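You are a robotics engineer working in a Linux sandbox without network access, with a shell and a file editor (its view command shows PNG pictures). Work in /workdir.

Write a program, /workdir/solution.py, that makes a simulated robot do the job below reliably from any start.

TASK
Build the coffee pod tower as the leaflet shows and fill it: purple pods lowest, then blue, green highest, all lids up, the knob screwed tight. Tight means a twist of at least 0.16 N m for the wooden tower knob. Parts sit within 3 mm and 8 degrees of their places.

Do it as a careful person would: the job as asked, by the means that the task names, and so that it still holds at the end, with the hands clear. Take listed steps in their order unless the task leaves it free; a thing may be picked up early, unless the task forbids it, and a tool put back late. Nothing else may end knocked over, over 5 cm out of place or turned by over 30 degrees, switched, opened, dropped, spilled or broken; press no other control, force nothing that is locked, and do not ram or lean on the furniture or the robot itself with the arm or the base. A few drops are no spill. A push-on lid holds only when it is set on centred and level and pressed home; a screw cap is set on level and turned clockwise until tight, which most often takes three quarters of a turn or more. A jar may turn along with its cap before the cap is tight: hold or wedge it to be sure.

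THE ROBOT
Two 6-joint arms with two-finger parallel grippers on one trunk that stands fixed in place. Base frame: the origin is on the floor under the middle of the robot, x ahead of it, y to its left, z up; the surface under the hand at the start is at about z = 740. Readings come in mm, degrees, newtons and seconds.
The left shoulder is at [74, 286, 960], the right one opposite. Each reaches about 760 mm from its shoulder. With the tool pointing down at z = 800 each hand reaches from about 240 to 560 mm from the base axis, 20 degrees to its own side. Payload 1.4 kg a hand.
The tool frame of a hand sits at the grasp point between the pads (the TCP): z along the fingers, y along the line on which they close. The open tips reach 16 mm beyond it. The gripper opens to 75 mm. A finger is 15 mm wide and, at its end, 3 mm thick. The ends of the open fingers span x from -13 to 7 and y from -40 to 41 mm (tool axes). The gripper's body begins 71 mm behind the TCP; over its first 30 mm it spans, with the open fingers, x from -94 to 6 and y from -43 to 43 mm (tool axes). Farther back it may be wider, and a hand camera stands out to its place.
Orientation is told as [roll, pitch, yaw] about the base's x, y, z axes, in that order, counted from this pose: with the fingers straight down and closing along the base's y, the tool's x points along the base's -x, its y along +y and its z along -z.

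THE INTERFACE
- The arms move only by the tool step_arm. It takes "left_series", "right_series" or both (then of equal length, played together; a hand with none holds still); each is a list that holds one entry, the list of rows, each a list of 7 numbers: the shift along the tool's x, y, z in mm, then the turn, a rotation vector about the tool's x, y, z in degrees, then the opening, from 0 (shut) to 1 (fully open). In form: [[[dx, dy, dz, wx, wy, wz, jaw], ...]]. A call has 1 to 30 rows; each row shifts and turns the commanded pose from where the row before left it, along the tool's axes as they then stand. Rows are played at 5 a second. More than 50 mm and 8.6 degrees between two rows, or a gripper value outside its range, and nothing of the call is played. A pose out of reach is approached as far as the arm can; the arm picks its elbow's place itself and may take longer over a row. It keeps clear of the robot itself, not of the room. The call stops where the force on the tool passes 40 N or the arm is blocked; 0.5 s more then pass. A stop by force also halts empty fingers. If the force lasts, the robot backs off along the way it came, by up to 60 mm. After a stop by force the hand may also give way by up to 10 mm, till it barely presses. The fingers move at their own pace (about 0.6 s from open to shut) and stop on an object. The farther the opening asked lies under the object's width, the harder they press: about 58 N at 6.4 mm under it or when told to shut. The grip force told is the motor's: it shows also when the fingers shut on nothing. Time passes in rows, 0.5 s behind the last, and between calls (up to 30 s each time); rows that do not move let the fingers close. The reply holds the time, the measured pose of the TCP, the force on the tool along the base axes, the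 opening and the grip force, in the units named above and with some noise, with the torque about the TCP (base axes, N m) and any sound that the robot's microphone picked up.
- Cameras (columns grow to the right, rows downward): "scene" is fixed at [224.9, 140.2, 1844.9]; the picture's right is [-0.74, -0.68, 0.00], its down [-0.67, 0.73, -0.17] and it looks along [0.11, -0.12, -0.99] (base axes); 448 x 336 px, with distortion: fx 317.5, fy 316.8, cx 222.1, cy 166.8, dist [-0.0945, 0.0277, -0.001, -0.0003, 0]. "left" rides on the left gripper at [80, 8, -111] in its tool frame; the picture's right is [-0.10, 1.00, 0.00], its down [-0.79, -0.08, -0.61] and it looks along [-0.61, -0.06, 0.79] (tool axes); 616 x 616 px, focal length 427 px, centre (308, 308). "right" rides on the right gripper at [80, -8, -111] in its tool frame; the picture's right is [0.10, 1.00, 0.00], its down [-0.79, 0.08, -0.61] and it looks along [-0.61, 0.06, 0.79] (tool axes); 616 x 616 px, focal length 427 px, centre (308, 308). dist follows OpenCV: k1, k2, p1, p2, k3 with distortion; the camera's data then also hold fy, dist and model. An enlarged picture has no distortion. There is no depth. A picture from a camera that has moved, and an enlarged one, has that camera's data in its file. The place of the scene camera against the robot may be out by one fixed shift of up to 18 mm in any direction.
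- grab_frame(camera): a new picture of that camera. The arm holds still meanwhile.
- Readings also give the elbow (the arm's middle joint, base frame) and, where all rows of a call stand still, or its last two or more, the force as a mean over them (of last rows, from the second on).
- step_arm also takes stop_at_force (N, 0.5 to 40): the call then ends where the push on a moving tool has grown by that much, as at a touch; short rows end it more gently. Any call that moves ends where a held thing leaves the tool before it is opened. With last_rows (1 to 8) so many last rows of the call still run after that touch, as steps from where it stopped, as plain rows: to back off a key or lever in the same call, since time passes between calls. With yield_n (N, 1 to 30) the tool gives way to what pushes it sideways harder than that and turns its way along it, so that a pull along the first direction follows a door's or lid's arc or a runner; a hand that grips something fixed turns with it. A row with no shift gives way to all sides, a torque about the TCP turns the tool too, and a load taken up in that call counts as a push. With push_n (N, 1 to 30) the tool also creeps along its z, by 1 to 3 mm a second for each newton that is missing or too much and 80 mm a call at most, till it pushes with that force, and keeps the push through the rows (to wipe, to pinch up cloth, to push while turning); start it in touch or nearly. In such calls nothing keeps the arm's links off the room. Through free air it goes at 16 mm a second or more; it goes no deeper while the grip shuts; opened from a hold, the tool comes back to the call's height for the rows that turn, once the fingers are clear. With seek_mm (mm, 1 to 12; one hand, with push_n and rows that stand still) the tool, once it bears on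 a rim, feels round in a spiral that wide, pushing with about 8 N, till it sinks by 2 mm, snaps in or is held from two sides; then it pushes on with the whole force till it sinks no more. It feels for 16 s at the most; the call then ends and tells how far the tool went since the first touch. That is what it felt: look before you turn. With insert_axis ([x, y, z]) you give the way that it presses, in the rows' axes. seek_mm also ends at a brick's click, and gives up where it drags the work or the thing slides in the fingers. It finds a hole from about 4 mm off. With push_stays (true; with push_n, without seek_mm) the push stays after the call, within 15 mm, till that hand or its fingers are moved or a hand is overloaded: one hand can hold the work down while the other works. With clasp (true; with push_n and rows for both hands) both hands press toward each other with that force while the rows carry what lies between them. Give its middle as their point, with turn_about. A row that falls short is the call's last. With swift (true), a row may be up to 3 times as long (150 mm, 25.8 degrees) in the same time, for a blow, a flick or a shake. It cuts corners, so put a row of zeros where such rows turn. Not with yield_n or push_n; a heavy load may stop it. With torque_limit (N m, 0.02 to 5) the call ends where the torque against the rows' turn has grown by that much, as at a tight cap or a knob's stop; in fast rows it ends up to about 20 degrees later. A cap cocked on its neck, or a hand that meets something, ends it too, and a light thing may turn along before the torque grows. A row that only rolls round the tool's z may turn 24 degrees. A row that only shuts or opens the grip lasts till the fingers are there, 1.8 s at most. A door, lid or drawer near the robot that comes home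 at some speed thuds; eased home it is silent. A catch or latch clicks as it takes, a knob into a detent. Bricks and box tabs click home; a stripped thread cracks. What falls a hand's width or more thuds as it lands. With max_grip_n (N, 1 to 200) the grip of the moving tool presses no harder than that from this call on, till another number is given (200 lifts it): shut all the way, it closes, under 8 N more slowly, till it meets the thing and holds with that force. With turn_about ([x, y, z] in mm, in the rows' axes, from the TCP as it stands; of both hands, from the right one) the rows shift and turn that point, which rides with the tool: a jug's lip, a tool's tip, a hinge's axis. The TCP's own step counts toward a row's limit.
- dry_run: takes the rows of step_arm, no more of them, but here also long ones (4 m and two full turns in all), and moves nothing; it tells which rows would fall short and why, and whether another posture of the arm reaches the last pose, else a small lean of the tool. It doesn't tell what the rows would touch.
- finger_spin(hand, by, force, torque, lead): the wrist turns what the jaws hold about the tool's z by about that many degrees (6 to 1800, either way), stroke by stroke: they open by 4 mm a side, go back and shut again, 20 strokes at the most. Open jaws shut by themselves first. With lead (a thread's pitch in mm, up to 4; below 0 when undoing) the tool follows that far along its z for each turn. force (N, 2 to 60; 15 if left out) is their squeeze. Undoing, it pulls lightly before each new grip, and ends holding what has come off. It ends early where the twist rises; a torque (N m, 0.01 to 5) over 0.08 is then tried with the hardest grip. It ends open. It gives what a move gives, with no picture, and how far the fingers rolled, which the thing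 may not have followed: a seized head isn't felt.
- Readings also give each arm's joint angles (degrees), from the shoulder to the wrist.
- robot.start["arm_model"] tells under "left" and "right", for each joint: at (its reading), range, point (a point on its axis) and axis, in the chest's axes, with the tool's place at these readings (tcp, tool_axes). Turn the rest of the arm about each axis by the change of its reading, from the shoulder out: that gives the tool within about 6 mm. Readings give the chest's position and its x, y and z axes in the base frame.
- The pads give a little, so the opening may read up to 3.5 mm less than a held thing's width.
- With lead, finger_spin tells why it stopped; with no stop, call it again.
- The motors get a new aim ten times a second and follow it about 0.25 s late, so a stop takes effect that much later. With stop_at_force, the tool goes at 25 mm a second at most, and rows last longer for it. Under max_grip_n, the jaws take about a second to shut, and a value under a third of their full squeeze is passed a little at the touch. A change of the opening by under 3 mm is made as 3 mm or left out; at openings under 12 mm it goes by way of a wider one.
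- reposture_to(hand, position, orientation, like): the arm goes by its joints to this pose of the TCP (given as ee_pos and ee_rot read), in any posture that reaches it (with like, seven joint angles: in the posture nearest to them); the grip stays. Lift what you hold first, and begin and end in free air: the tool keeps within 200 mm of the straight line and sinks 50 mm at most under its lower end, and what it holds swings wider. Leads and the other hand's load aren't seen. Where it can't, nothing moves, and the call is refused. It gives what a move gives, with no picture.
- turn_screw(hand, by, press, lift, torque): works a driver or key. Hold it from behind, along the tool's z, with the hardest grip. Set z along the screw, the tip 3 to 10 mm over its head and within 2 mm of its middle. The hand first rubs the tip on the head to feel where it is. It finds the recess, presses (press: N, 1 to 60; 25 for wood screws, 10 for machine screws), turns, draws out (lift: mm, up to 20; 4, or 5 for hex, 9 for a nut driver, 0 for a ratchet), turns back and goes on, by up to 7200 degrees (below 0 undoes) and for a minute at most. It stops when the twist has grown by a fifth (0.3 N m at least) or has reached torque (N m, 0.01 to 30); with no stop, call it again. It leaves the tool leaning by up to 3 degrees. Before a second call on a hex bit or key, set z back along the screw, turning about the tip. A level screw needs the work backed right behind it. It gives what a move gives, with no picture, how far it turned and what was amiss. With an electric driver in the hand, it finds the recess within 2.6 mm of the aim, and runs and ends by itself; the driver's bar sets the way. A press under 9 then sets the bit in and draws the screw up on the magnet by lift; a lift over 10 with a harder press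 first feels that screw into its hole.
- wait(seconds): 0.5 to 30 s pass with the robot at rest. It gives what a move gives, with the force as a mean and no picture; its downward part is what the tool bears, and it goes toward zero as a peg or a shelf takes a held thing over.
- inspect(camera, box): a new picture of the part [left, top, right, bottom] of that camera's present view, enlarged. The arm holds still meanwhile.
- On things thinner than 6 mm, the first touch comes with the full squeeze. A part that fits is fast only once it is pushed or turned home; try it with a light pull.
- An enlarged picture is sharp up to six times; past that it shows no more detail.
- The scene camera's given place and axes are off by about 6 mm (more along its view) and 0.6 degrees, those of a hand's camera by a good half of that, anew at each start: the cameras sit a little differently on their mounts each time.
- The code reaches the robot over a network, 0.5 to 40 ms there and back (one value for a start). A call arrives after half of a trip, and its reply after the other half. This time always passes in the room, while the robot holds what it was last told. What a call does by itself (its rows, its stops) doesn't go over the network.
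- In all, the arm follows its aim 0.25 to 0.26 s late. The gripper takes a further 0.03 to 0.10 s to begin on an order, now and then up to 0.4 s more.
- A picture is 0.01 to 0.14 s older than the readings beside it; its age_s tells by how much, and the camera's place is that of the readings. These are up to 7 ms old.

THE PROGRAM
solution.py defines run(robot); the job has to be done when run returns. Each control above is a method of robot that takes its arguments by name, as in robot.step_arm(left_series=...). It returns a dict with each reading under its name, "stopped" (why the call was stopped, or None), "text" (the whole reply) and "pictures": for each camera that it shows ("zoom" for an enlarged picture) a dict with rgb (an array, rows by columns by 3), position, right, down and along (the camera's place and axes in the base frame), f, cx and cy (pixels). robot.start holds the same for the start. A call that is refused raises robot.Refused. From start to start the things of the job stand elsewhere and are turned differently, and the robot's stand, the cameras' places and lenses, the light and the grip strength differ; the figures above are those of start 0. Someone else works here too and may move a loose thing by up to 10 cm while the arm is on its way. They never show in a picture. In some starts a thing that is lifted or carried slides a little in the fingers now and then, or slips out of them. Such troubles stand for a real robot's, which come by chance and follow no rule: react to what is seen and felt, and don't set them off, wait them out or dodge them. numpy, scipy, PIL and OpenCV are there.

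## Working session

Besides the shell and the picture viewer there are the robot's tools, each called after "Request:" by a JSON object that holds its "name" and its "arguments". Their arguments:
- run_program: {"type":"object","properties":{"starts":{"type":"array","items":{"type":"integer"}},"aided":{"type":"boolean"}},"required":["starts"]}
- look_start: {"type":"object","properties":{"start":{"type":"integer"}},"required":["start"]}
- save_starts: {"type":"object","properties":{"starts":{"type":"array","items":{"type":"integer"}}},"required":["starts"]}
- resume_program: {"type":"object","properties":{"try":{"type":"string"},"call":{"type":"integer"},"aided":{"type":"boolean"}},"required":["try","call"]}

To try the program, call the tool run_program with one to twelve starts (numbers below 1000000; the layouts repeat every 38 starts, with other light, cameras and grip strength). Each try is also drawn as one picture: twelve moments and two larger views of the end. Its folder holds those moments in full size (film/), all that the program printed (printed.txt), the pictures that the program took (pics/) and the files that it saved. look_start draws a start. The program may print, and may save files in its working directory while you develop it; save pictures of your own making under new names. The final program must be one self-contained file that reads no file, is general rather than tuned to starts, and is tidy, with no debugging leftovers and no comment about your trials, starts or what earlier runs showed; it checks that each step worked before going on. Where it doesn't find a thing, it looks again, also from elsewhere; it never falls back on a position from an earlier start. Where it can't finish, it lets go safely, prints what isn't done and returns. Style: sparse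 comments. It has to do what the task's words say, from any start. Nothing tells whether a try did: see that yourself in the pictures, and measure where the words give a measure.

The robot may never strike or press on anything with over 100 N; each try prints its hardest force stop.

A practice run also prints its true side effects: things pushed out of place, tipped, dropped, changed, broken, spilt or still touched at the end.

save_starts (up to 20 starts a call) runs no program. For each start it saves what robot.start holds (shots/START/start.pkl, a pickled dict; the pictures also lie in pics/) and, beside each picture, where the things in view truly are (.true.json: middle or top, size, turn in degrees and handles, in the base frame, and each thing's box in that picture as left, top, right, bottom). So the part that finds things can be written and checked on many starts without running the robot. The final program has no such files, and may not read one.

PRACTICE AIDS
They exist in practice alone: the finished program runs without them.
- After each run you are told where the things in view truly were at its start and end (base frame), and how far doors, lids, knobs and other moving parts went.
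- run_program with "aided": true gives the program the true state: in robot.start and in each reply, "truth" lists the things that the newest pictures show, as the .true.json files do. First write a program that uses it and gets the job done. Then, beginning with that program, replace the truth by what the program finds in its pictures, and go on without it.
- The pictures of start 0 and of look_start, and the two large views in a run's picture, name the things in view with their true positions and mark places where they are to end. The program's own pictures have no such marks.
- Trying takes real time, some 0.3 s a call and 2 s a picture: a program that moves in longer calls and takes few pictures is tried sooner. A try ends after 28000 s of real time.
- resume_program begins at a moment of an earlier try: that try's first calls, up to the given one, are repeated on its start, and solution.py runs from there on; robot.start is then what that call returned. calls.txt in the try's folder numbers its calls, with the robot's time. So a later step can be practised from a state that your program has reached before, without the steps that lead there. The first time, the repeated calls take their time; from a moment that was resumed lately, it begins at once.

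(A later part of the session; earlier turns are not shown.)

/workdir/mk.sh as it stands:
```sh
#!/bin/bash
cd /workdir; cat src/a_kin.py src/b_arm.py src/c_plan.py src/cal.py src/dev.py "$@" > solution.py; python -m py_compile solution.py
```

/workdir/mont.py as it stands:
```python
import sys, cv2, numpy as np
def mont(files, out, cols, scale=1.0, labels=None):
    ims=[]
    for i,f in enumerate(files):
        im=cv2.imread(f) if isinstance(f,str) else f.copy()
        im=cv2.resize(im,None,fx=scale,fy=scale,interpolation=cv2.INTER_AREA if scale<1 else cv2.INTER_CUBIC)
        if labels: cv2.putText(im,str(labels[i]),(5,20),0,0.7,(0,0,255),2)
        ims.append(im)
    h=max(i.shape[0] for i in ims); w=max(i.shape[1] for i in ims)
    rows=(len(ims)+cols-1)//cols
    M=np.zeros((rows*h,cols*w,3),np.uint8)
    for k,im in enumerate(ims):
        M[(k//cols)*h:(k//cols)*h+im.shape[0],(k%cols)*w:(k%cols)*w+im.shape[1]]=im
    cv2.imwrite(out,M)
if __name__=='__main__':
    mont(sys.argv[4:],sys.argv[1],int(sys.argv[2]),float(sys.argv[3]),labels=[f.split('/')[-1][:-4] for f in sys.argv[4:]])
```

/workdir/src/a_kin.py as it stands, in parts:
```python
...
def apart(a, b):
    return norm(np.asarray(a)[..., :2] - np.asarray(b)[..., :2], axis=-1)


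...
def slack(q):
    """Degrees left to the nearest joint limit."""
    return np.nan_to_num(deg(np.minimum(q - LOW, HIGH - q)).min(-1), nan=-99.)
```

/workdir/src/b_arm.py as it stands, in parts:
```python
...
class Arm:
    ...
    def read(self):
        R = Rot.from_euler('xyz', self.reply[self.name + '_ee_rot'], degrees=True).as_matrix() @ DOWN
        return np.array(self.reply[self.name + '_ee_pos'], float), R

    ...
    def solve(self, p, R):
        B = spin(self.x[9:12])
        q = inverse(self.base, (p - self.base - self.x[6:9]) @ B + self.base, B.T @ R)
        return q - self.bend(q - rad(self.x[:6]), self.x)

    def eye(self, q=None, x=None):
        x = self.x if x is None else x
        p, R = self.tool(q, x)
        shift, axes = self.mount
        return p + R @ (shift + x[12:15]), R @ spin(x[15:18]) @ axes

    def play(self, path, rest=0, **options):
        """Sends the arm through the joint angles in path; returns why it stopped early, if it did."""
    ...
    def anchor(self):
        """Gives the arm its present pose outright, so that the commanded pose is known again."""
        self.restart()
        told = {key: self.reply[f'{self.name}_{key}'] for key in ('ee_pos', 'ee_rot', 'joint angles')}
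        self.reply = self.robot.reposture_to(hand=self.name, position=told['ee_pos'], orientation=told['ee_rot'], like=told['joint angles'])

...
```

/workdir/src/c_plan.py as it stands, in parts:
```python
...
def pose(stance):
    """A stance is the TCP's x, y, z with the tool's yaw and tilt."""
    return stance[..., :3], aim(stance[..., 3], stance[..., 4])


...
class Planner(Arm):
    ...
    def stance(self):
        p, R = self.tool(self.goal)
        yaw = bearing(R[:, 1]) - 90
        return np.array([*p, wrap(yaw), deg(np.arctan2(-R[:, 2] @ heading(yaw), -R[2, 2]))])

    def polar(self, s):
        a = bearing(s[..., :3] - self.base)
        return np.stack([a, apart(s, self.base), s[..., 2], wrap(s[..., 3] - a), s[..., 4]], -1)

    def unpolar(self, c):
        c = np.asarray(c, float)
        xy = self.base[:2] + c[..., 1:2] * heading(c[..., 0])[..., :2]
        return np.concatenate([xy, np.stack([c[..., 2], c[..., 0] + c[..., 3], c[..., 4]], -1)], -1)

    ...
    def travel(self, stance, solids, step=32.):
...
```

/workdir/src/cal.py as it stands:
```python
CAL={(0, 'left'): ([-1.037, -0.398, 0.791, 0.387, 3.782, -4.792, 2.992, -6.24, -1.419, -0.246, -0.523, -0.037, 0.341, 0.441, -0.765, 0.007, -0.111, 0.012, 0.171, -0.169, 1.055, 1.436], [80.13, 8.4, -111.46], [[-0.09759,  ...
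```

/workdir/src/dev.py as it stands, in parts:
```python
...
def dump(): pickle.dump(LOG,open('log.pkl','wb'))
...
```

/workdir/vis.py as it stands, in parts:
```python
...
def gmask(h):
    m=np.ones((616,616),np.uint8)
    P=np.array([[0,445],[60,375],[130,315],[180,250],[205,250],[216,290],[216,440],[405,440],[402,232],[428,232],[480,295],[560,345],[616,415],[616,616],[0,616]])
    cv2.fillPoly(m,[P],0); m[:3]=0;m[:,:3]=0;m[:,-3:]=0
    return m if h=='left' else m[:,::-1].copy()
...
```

View /workdir/view/m.png

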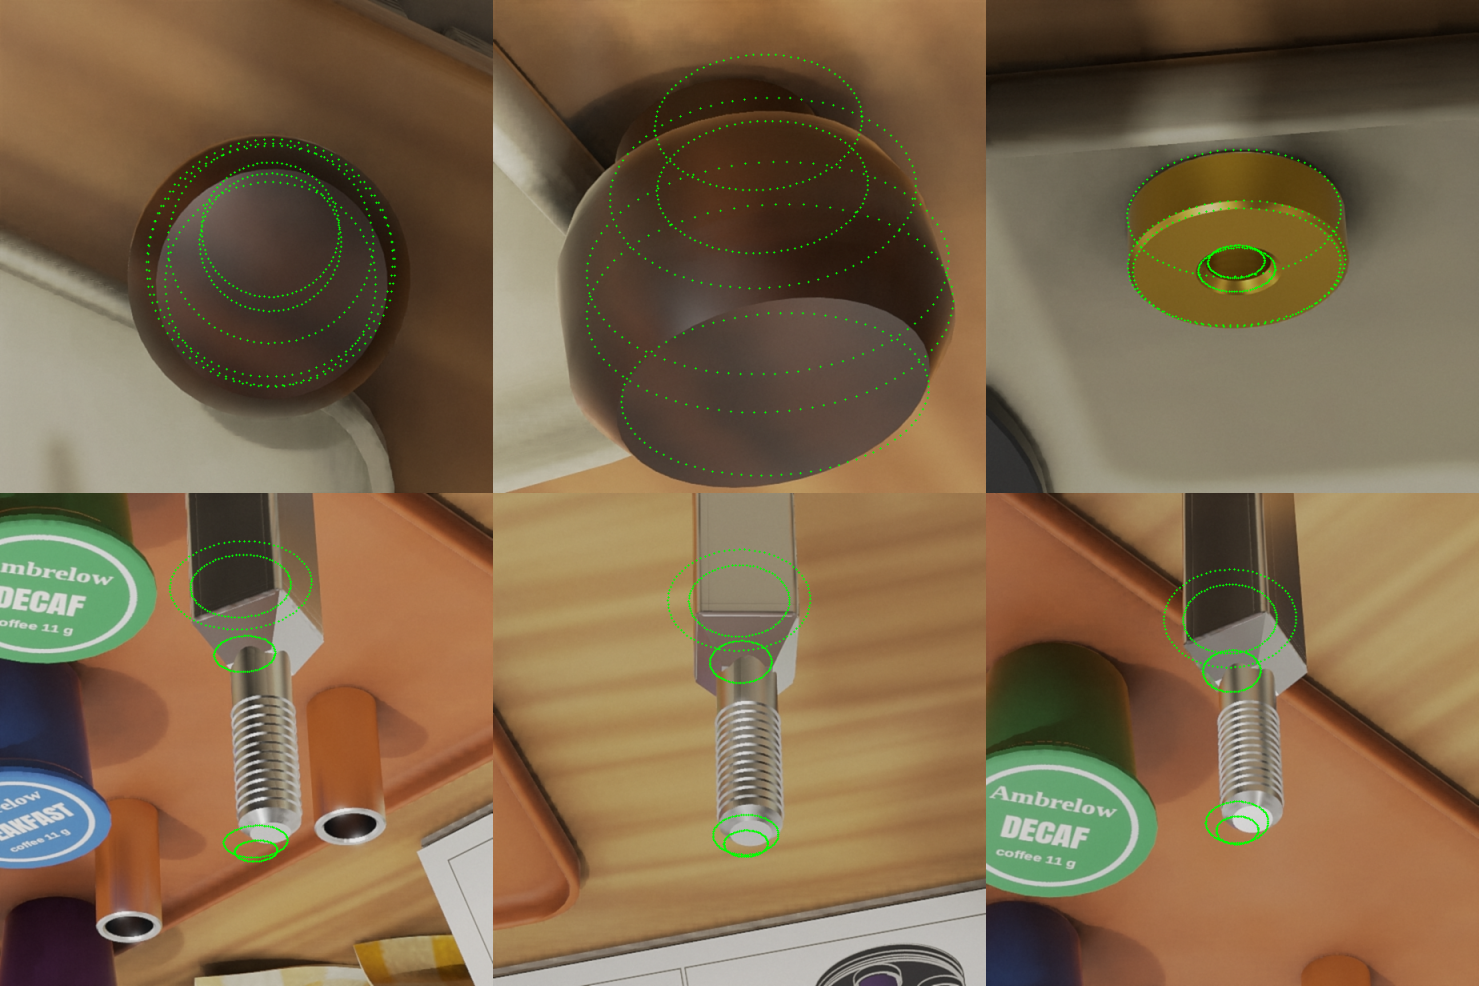

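```bash
cd /workdir; cat > t.py <<'E'
import pickle,sys
exec(open('src/a_kin.py').read()+open('src/b_arm.py').read()+open('src/c_plan.py').read()+open('src/cal.py').read())
from vis import gmask
np.set_printoptions(precision=1,suppress=True,linewidth=200)
class Rb: pass
r=Rb(); r.start=pickle.load(open('shots/0/start.pkl','rb'))
V=[(-25,280,1000,0,0),(-52,290,1000,-12,0),(-48,400,1000,25,-18),(-15,400,1000,-25,-18),(-25,220,1000,35,6),(5,280,1000,0,0),(15,400,1000,20,-18),(35,300,1000,-40,0),(25,220,1000,15,6),(55,290,1000,0,0)]
X,Y=np.meshgrid(np.arange(140,760,20.),np.arange(780,-560,-20.)); P=np.stack([X,Y,X*0+770],-1); N=0
for h in ('left','right'):
    a=Planner(r,h); a.mount=tuple(map(np.array,CAL[0,h][1:])); m=cv2.erode(gmask(h),np.ones((51,51),np.uint8))
    for v in V:
        s=a.unpolar(np.array(v)*[a.side,1,1,a.side,1]); q=a.solve(*pose(s)); p,R=a.eye(q); Q=(P-p)@R; uv=np.int32(np.clip(Q[...,:2]/np.maximum(Q[...,2:],1)*427+308,0,615))
        N=N+(m[uv[...,1],uv[...,0]]>0)*(apart(P,p)<1.5*(p[2]-770)); print(h,v,slack(q).round(),end='; ')
print()
for y,row in zip(Y[::2,0],N[::2]): print('%5d'%y,''.join(str(min(9,n)) for n in row))
E
python t.py | tail -36
```

```text
left (-25, 280, 1000, 0, 0) 6.0; left (-52, 290, 1000, -12, 0) 6.0; left (-48, 400, 1000, 25, -18) 19.0; left (-15, 400, 1000, -25, -18) 19.0; left (-25, 220, 1000, 35, 6) 3.0; left (5, 280, 1000, 0, 0) 6.0; left (15, 400, 1000, 20, -18) 20.0; left (35, 300, 1000, -40, 0) 6.0; left (25, 220, 1000, 15, 6) 3.0; left (55, 290, 1000, 0, 0) 6.0; right (-25, 280, 1000, 0, 0) 6.0; right (-52, 290, 1000, -12, 0) 6.0; right (-48, 400, 1000, 25, -18) 19.0; right (-15, 400, 1000, -25, -18) 19.0; right (-25, 220, 1000, 35, 6) 3.0; right (5, 280, 1000, 0, 0) 6.0; right (15, 400, 1000, 20, -18) 20.0; right (35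, 300, 1000, -40, 0) 6.0; right (25, 220, 1000, 15, 6) 3.0; right (55, 290, 1000, 0, 0) 6.0; 
  780 1100000000111111111100000000000
  740 1100000001111111122111000000000
  700 1100000111111112322210000000000
  660 1110111122222232222100000000000
  620 1122221222222222111100000011110
  580 1222221222212222332210011111111
  540 1222211222243333332111111111111
  500 1112222234444455544433221111111
  460 1111123344555444442222222221000
  420 0111123355554421222222222200000
  380 0022233344522111233333333322000
  340 0011233343343333322333233322111
  300 0011233333455444433343333332111
  260 0011112466766655323343222222111
  220 0001111366677763112221121111111
  180 0001113455566675422232222111111
  140 0001123567665666674433333211000
  100 0012344466546677765444443421000
   60 2123445556745666766554434322100
   20 2224455566466656665643543222221
  -20 2224455556466656666643543222221
  -60 2123445556745666776554534322100
 -100 0112344466546677765444443421000
 -140 0001123567665666674433333211000
 -180 0001113455566674422232222111111
 -220 0011111366677773112221121111111
 -260 0011112466766655323344222222111
 -300 0011233333455444433343333332111
 -340 0011233343343333322333233222111
 -380 0022233344522111233333333321000
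 -420 0111113455554421222222222200000
 -460 1111123344555444442222222221000
 -500 1112222234444455544433221111111
 -540 2222211222243333332111111111111
```

```bash
cd /workdir; cat > src/e5.py <<'E'
SURVEY = [(-25,280,0,0),(-52,290,-12,0),(-48,400,25,-18),(-15,400,-25,-18),(-25,220,35,5),(5,280,0,0),(15,400,20,-18),(35,300,-40,0),(15,220,10,5),(58,250,0,2)]
def run(robot):
    A=[Planner(robot,h) for h in ('left','right')]; out=[]
    def park(a): a.travel(a.unpolar([65*a.side,200,1000,0,0]),[])
    for a in A:
        a.anchor(); c=a.polar(a.stance()); print(c); a.travel(a.unpolar([c[0],min(c[1],280),1000,np.clip(c[3],-50,50),0]),[])
    park(A[1])
    for a in A:
        for b,r,psi,t in SURVEY:
            a.travel(a.unpolar([b*a.side,r,1000,psi*a.side,t]),[]); a.play([],rest=1)
            o=robot.grab_frame(camera=a.name); out.append(dict(arm=a.name,pic=o['pictures'][a.name],reply={k:v for k,v in a.reply.items() if k not in('pictures','truth')},truth=o['truth']))
        park(a)
    o=robot.grab_frame(camera='scene')
    pickle.dump(dict(start=robot.start,log=out,scene=o),open('log.pkl','wb'))
E
./mk.sh src/e5.py
```

```text
(no output)
```

Request:
{"name": "run_program", "arguments": {"starts": [1,2,3,4,5,6], "aided": true}}

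```text
start 1: the program ran to its end; ended at 67 s after 68 calls; force stops 0; side effects: none; picture: runs/015_start1/film.png
truly, at the start (base frame, mm): pod tower foot middle [527.0, 85.0, 851.0], turned -94.0 degrees; black tier middle [549.0, 445.0, 755.0], turned -92.0 degrees; purple pod middle [357.0, -59.0, 766.0], turned -90.0 degrees; purple pod middle [436.0, -138.0, 766.0], turned -20.0 degrees; purple pod middle [436.0, -296.0, 766.0], turned 50.0 degrees; purple pod middle [530.0, -230.0, 766.0], turned 82.0 degrees; chrome sleeve middle [593.0, -87.0, 764.0], turned -90.0 degrees; black tier middle [542.0, 273.0, 755.0], turned -92.0 degrees; blue pod middle [357.0, -217.0, 766.0], turned -65.0 degrees; blue pod middle [436.0, -59.0, 766.0], turned 5.0 degrees; blue pod middle [515.0, -138.0, 766.0], turned 75.0 degrees; blue pod middle [583.0, -362.0, 762.0], turned -170.0 degrees; chrome sleeve middle [474.0, -363.0, 760.0], turned -49.0 degrees; black tier middle [370.0, 280.0, 755.0], turned -92.0 degrees; green pod middle [357.0, -138.0, 766.0], turned -40.0 degrees; green pod middle [357.0, -296.0, 766.0], turned 30.0 degrees
truly, at the end (base frame, mm): pod tower foot middle [527.0, 85.0, 851.0], turned -94.0 degrees; black tier middle [549.0, 445.0, 755.0], turned -92.0 degrees; purple pod middle [357.0, -59.0, 766.0], turned -90.0 degrees; purple pod middle [530.0, -230.0, 766.0], turned 82.0 degrees; chrome sleeve middle [593.0, -87.0, 764.0], turned -90.0 degrees; black tier middle [542.0, 273.0, 755.0], turned -92.0 degrees; blue pod middle [357.0, -217.0, 766.0], turned -65.0 degrees; blue pod middle [583.0, -362.0, 762.0], turned -170.0 degrees; chrome sleeve middle [474.0, -363.0, 760.0], turned -49.0 degrees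; black tier middle [370.0, 280.0, 755.0], turned -92.0 degrees; green pod middle [357.0, -138.0, 766.0], turned -40.0 degrees; green pod middle [603.0, -183.0, 766.0], turned 163.0 degrees; chrome sleeve middle [352.0, -373.0, 760.0], turned 86.0 degrees; brass collar middle [432.0, 425.0, 748.0], turned -64.0 degrees; wooden tower knob middle [323.0, 445.0, 759.0], turned 47.0 degrees; ginger tin middle [435.0, -635.0, 778.0], turned -95.0 degrees
[-38.  339.7 967.4  37.9  -1.7]
[ 29.4 267.9 991.5 -29.5  -1.2]

start 2: the program ran to its end; ended at 69 s after 68 calls; force stops 0; side effects: none; picture: runs/015_start2/film.png
truly, at the start (base frame, mm): pod tower foot middle [524.0, 184.0, 851.0], turned -91.0 degrees; black tier middle [559.0, 537.0, 755.0], turned -92.0 degrees; purple pod middle [394.0, 157.0, 762.0], turned -144.0 degrees; purple pod middle [436.0, -38.0, 766.0], turned -20.0 degrees; purple pod middle [436.0, -196.0, 766.0], turned 50.0 degrees; purple pod middle [599.0, -128.0, 766.0], turned 148.0 degrees; chrome sleeve middle [593.0, 13.0, 764.0], turned -90.0 degrees; black tier middle [554.0, 365.0, 755.0], turned -92.0 degrees; blue pod middle [357.0, -117.0, 766.0], turned -65.0 degrees; blue pod middle [436.0, 41.0, 766.0], turned 5.0 degrees; blue pod middle [515.0, -38.0, 766.0], turned 75.0 degrees; blue pod middle [515.0, -196.0, 766.0], turned 145.0 degrees; chrome sleeve middle [595.0, -53.0, 764.0], turned -130.0 degrees; black tier middle [382.0, 370.0, 755.0], turned -92.0 degrees; green pod middle [357.0, -38.0, 766.0], turned -40.0 degrees; green pod middle [357.0, -196.0, 766.0], turned 30.0 degrees
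truly, at the end (base frame, mm): pod tower foot middle [524.0, 184.0, 851.0], turned -91.0 degrees; black tier middle [559.0, 537.0, 755.0], turned -92.0 degrees; purple pod middle [394.0, 157.0, 762.0], turned -144.0 degrees; purple pod middle [436.0, -38.0, 766.0], turned -20.0 degrees; purple pod middle [436.0, -196.0, 766.0], turned 50.0 degrees; purple pod middle [599.0, -128.0, 766.0], turned 148.0 degrees; chrome sleeve middle [593.0, 13.0, 764.0], turned -90.0 degrees; black tier middle [554.0, 365.0, 755.0], turned -92.0 degrees; blue pod middle [357.0, -117.0, 766.0], turned -65.0 degrees; blue pod middle [436.0, 41.0, 766.0], turned 5.0 degrees; blue pod middle [515.0, -38.0, 766.0], turned 75.0 degrees; blue pod middle [515.0, -196.0, 766.0], turned 145.0 degrees; chrome sleeve middle [595.0, -53.0, 764.0], turned -130.0 degrees; black tier middle [382.0, 370.0, 755.0], turned -92.0 degrees; green pod middle [357.0, -38.0, 766.0], turned -40.0 degrees; green pod middle [357.0, -196.0, 766.0], turned 30.0 degrees
[-17.5 286.2 969.6  17.6  -0.1]
[-29.2 263.2 964.9  29.1  -0.8]

start 3: the program ran to its end; ended at 66 s after 68 calls; force stops 0; side effects: none; picture: runs/015_start3/film.png
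truly, at the start (base frame, mm): pod tower foot middle [599.0, 50.0, 851.0], turned -98.0 degrees; black tier middle [590.0, 406.0, 755.0], turned -90.0 degrees; purple pod middle [407.0, -109.0, 766.0], turned -90.0 degrees; purple pod middle [486.0, -188.0, 766.0], turned -20.0 degrees; purple pod middle [383.0, -438.0, 762.0], turned -56.0 degrees; purple pod middle [565.0, -267.0, 766.0], turned 120.0 degrees; chrome sleeve middle [643.0, -137.0, 764.0], turned -90.0 degrees; black tier middle [590.0, 234.0, 755.0], turned -90.0 degrees; blue pod middle [407.0, -267.0, 766.0], turned -65.0 degrees; blue pod middle [506.0, -106.0, 766.0], turned 123.0 degrees; blue pod middle [565.0, -188.0, 766.0], turned 75.0 degrees; blue pod middle [558.0, -365.0, 766.0], turned 148.0 degrees; chrome sleeve middle [476.0, -346.0, 764.0], turned 114.0 degrees; black tier middle [418.0, 234.0, 755.0], turned -90.0 degrees; green pod middle [407.0, -188.0, 766.0], turned -40.0 degrees; green pod middle [407.0, -346.0, 766.0], turned 30.0 degrees
truly, at the end (base frame, mm): pod tower foot middle [599.0, 50.0, 851.0], turned -98.0 degrees; black tier middle [590.0, 406.0, 755.0], turned -90.0 degrees; purple pod middle [407.0, -109.0, 766.0], turned -90.0 degrees; purple pod middle [486.0, -188.0, 766.0], turned -20.0 degrees; purple pod middle [383.0, -438.0, 762.0], turned -56.0 degrees; purple pod middle [565.0, -267.0, 766.0], turned 120.0 degrees; chrome sleeve middle [643.0, -137.0, 764.0], turned -90.0 degrees; black tier middle [590.0, 234.0, 755.0], turned -90.0 degrees; blue pod middle [407.0, -267.0, 766.0], turned -65.0 degrees; blue pod middle [506.0, -106.0, 766.0], turned 123.0 degrees; blue pod middle [565.0, -188.0, 766.0], turned 75.0 degrees; blue pod middle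 [558.0, -365.0, 766.0], turned 148.0 degrees; chrome sleeve middle [476.0, -346.0, 764.0], turned 114.0 degrees; black tier middle [418.0, 234.0, 755.0], turned -90.0 degrees; green pod middle [407.0, -188.0, 766.0], turned -40.0 degrees; green pod middle [407.0, -346.0, 766.0], turned 30.0 degrees
[-38.1 342.1 967.3  38.2  -1.5]
[  11.9  257.8 1025.3  -12.    -1.1]

start 4: the program ran to its end; ended at 68 s after 68 calls; force stops 0; side effects: none; picture: runs/015_start4/film.png
truly, at the start (base frame, mm): pod tower foot middle [467.0, 56.0, 851.0], turned -87.0 degrees; black tier middle [511.0, 408.0, 755.0], turned -90.0 degrees; purple pod middle [374.0, -100.0, 766.0], turned 63.0 degrees; purple pod middle [373.0, -183.0, 766.0], turned -19.0 degrees; purple pod middle [459.0, -332.0, 766.0], turned -80.0 degrees; purple pod middle [553.0, -291.0, 766.0], turned -48.0 degrees; chrome sleeve middle [530.0, -130.0, 764.0], turned -89.0 degrees; black tier middle [511.0, 236.0, 755.0], turned -90.0 degrees; blue pod middle [295.0, -263.0, 766.0], turned -64.0 degrees; blue pod middle [334.0, 17.0, 762.0], turned 49.0 degrees; blue pod middle [452.0, -182.0, 766.0], turned 76.0 degrees; blue pod middle [525.0, -419.0, 762.0], turned -141.0 degrees; chrome sleeve middle [456.0, -278.0, 764.0], turned -93.0 degrees; black tier middle [339.0, 236.0, 755.0], turned -90.0 degrees; green pod middle [294.0, -184.0, 766.0], turned -39.0 degrees; green pod middle [296.0, -342.0, 766.0], turned 31.0 degrees
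truly, at the end (base frame, mm): pod tower foot middle [467.0, 56.0, 851.0], turned -87.0 degrees; black tier middle [511.0, 408.0, 755.0], turned -90.0 degrees; purple pod middle [374.0, -100.0, 766.0], turned 63.0 degrees; purple pod middle [373.0, -183.0, 766.0], turned -19.0 degrees; purple pod middle [459.0, -332.0, 766.0], turned -80.0 degrees; purple pod middle [553.0, -291.0, 766.0], turned -48.0 degrees; chrome sleeve middle [530.0, -130.0, 764.0], turned -89.0 degrees; black tier middle [511.0, 236.0, 755.0], turned -90.0 degrees; blue pod middle [295.0, -263.0, 766.0], turned -64.0 degrees; blue pod middle [334.0, 17.0, 762.0], turned 49.0 degrees; blue pod middle [452.0, -182.0, 766.0], turned 76.0 degrees; blue pod middle [525.0, -419.0, 762.0], turned -141.0 degrees; chrome sleeve middle [456.0, -278.0, 764.0], turned -93.0 degrees; black tier middle [339.0, 236.0, 755.0], turned -90.0 degrees; green pod middle [294.0, -184.0, 766.0], turned -39.0 degrees; green pod middle [296.0, -342.0, 766.0], turned 31.0 degrees
[-49.  327.7 966.9  49.1  -1.5]
[  28.6  259.8 1018.3  -28.6   -1.2]

start 5: the program ran to its end; ended at 68 s after 68 calls; force stops 0; side effects: none; picture: runs/015_start5/film.png
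truly, at the start (base frame, mm): pod tower foot middle [537.0, 55.0, 851.0], turned -85.0 degrees; black tier middle [561.0, 408.0, 755.0], turned -90.0 degrees; purple pod middle [342.0, 5.0, 762.0], turned -37.0 degrees; purple pod middle [436.0, -188.0, 766.0], turned -20.0 degrees; purple pod middle [436.0, -346.0, 766.0], turned 50.0 degrees; purple pod middle [603.0, -307.0, 766.0], turned 127.0 degrees; chrome sleeve middle [593.0, -137.0, 764.0], turned -90.0 degrees; black tier middle [561.0, 236.0, 755.0], turned -90.0 degrees; blue pod middle [357.0, -267.0, 766.0], turned -65.0 degrees; blue pod middle [453.0, -84.0, 766.0], turned 13.0 degrees; blue pod middle [515.0, -188.0, 766.0], turned 75.0 degrees; blue pod middle [515.0, -346.0, 766.0], turned 145.0 degrees; chrome sleeve middle [594.0, -406.0, 760.0], turned -74.0 degrees; black tier middle [389.0, 236.0, 755.0], turned -90.0 degrees; green pod middle [357.0, -188.0, 766.0], turned -40.0 degrees; green pod middle [357.0, -346.0, 766.0], turned 30.0 degrees
truly, at the end (base frame, mm): pod tower foot middle [479.0, 57.0, 851.0], turned -85.0 degrees; black tier middle [561.0, 408.0, 755.0], turned -90.0 degrees; purple pod middle [342.0, 5.0, 762.0], turned -37.0 degrees; purple pod middle [436.0, -188.0, 766.0], turned -20.0 degrees; purple pod middle [436.0, -346.0, 766.0], turned 50.0 degrees; purple pod middle [603.0, -307.0, 766.0], turned 127.0 degrees; chrome sleeve middle [593.0, -137.0, 764.0], turned -90.0 degrees; black tier middle [561.0, 236.0, 755.0], turned -90.0 degrees; blue pod middle [357.0, -267.0, 766.0], turned -65.0 degrees; blue pod middle [453.0, -84.0, 766.0], turned 13.0 degrees; blue pod middle [515.0, -188.0, 766.0], turned 75.0 degrees; blue pod middle [515.0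, -346.0, 766.0], turned 145.0 degrees; chrome sleeve middle [594.0, -406.0, 760.0], turned -74.0 degrees; black tier middle [389.0, 236.0, 755.0], turned -90.0 degrees; green pod middle [357.0, -188.0, 766.0], turned -40.0 degrees; green pod middle [357.0, -346.0, 766.0], turned 30.0 degrees
[ 25.8 263.6 966.9 -25.8  -0.6]
[ 18.5 297.4 988.4 -18.5  -1.2]

start 6: the program ran to its end; ended at 68 s after 68 calls; force stops 0; side effects: none; picture: runs/015_start6/film.png
truly, at the start (base frame, mm): pod tower foot middle [502.0, 200.0, 851.0], turned -82.0 degrees; black tier middle [561.0, 558.0, 755.0], turned -90.0 degrees; purple pod middle [389.0, 72.0, 766.0], turned 95.0 degrees; purple pod middle [425.0, -32.0, 766.0], turned -21.0 degrees; purple pod middle [422.0, -190.0, 766.0], turned 49.0 degrees; purple pod middle [594.0, -93.0, 766.0], turned 112.0 degrees; chrome sleeve middle [583.0, 17.0, 764.0], turned -91.0 degrees; black tier middle [561.0, 386.0, 755.0], turned -90.0 degrees; blue pod middle [321.0, -188.0, 766.0], turned -3.0 degrees; blue pod middle [356.0, 152.0, 762.0], turned 136.0 degrees; blue pod middle [504.0, -33.0, 766.0], turned 74.0 degrees; blue pod middle [544.0, -271.0, 762.0], turned -41.0 degrees; chrome sleeve middle [514.0, -183.0, 764.0], turned -28.0 degrees; black tier middle [389.0, 386.0, 755.0], turned -90.0 degrees; green pod middle [346.0, -31.0, 766.0], turned -41.0 degrees; green pod middle [334.0, -275.0, 762.0], turned -13.0 degrees
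truly, at the end (base frame, mm): pod tower foot middle [502.0, 200.0, 851.0], turned -82.0 degrees; black tier middle [561.0, 558.0, 755.0], turned -90.0 degrees; purple pod middle [389.0, 72.0, 766.0], turned 95.0 degrees; purple pod middle [425.0, -32.0, 766.0], turned -21.0 degrees; purple pod middle [422.0, -190.0, 766.0], turned 49.0 degrees; purple pod middle [594.0, -93.0, 766.0], turned 112.0 degrees; chrome sleeve middle [583.0, 17.0, 764.0], turned -91.0 degrees; black tier middle [561.0, 386.0, 755.0], turned -90.0 degrees; blue pod middle [321.0, -188.0, 766.0], turned -3.0 degrees; blue pod middle [356.0, 152.0, 762.0], turned 136.0 degrees; blue pod middle [504.0, -33.0, 766.0], turned 74.0 degrees; blue pod middle [544.0, -271.0, 762.0], turned -41.0 degrees; chrome sleeve middle [514.0, -183.0, 764.0], turned -28.0 degrees; black tier middle [389.0, 386.0, 755.0], turned -90.0 degrees; green pod middle [346.0, -31.0, 766.0], turned -41.0 degrees; green pod middle [334.0, -275.0, 762.0], turned -13.0 degrees
[-30.5 276.3 995.8  30.5  -1.1]
[ 37.5 328.2 967.4 -37.4  -0.1]
```

```bash
cd /workdir; cat > t.py <<'E'
import pickle,cv2,numpy as np
from mont import mont
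ims=[];lab=[]
for s in range(1,7):
    D=pickle.load(open(f'runs/015_start{s}/log.pkl','rb'))
    for i in (0,7,12,15): ims.append(D['log'][i]['pic']['rgb'][:400,:,::-1]); lab.append(f'{s}.{i}')
    T={(t['name'],tuple(t['centre'])):t for l in D['log'] for t in l['truth']}
    print(s,[(t['name'],t['centre'],t['size']) for t in T.values() if not any(k in t['name'] for k in ('pod','tier','sleeve'))],[l['truth'][0]['centre'][:2] for l in D['log']] if s==5 else '')
mont(ims,'view/m.png',4,.62,lab)
E
python t.py
```

```text
1 [] 
2 [] 
3 [] 
4 [] 
5 [('brass collar', [402.0, 454.0, 748.0], [26.0, 26.0, 8.0])] [[537.0, 55.0], [537.0, 55.0], [537.0, 55.0], [479.0, 57.0], [479.0, 57.0], [479.0, 57.0], [479.0, 57.0], [479.0, 57.0], [479.0, 57.0], [479.0, 57.0], [479.0, 57.0], [479.0, 57.0], [479.0, 57.0], [479.0, 57.0], [479.0, 57.0], [479.0, 57.0], [479.0, 57.0], [479.0, 57.0], [479.0, 57.0], [479.0, 57.0]]
6 [] 
```

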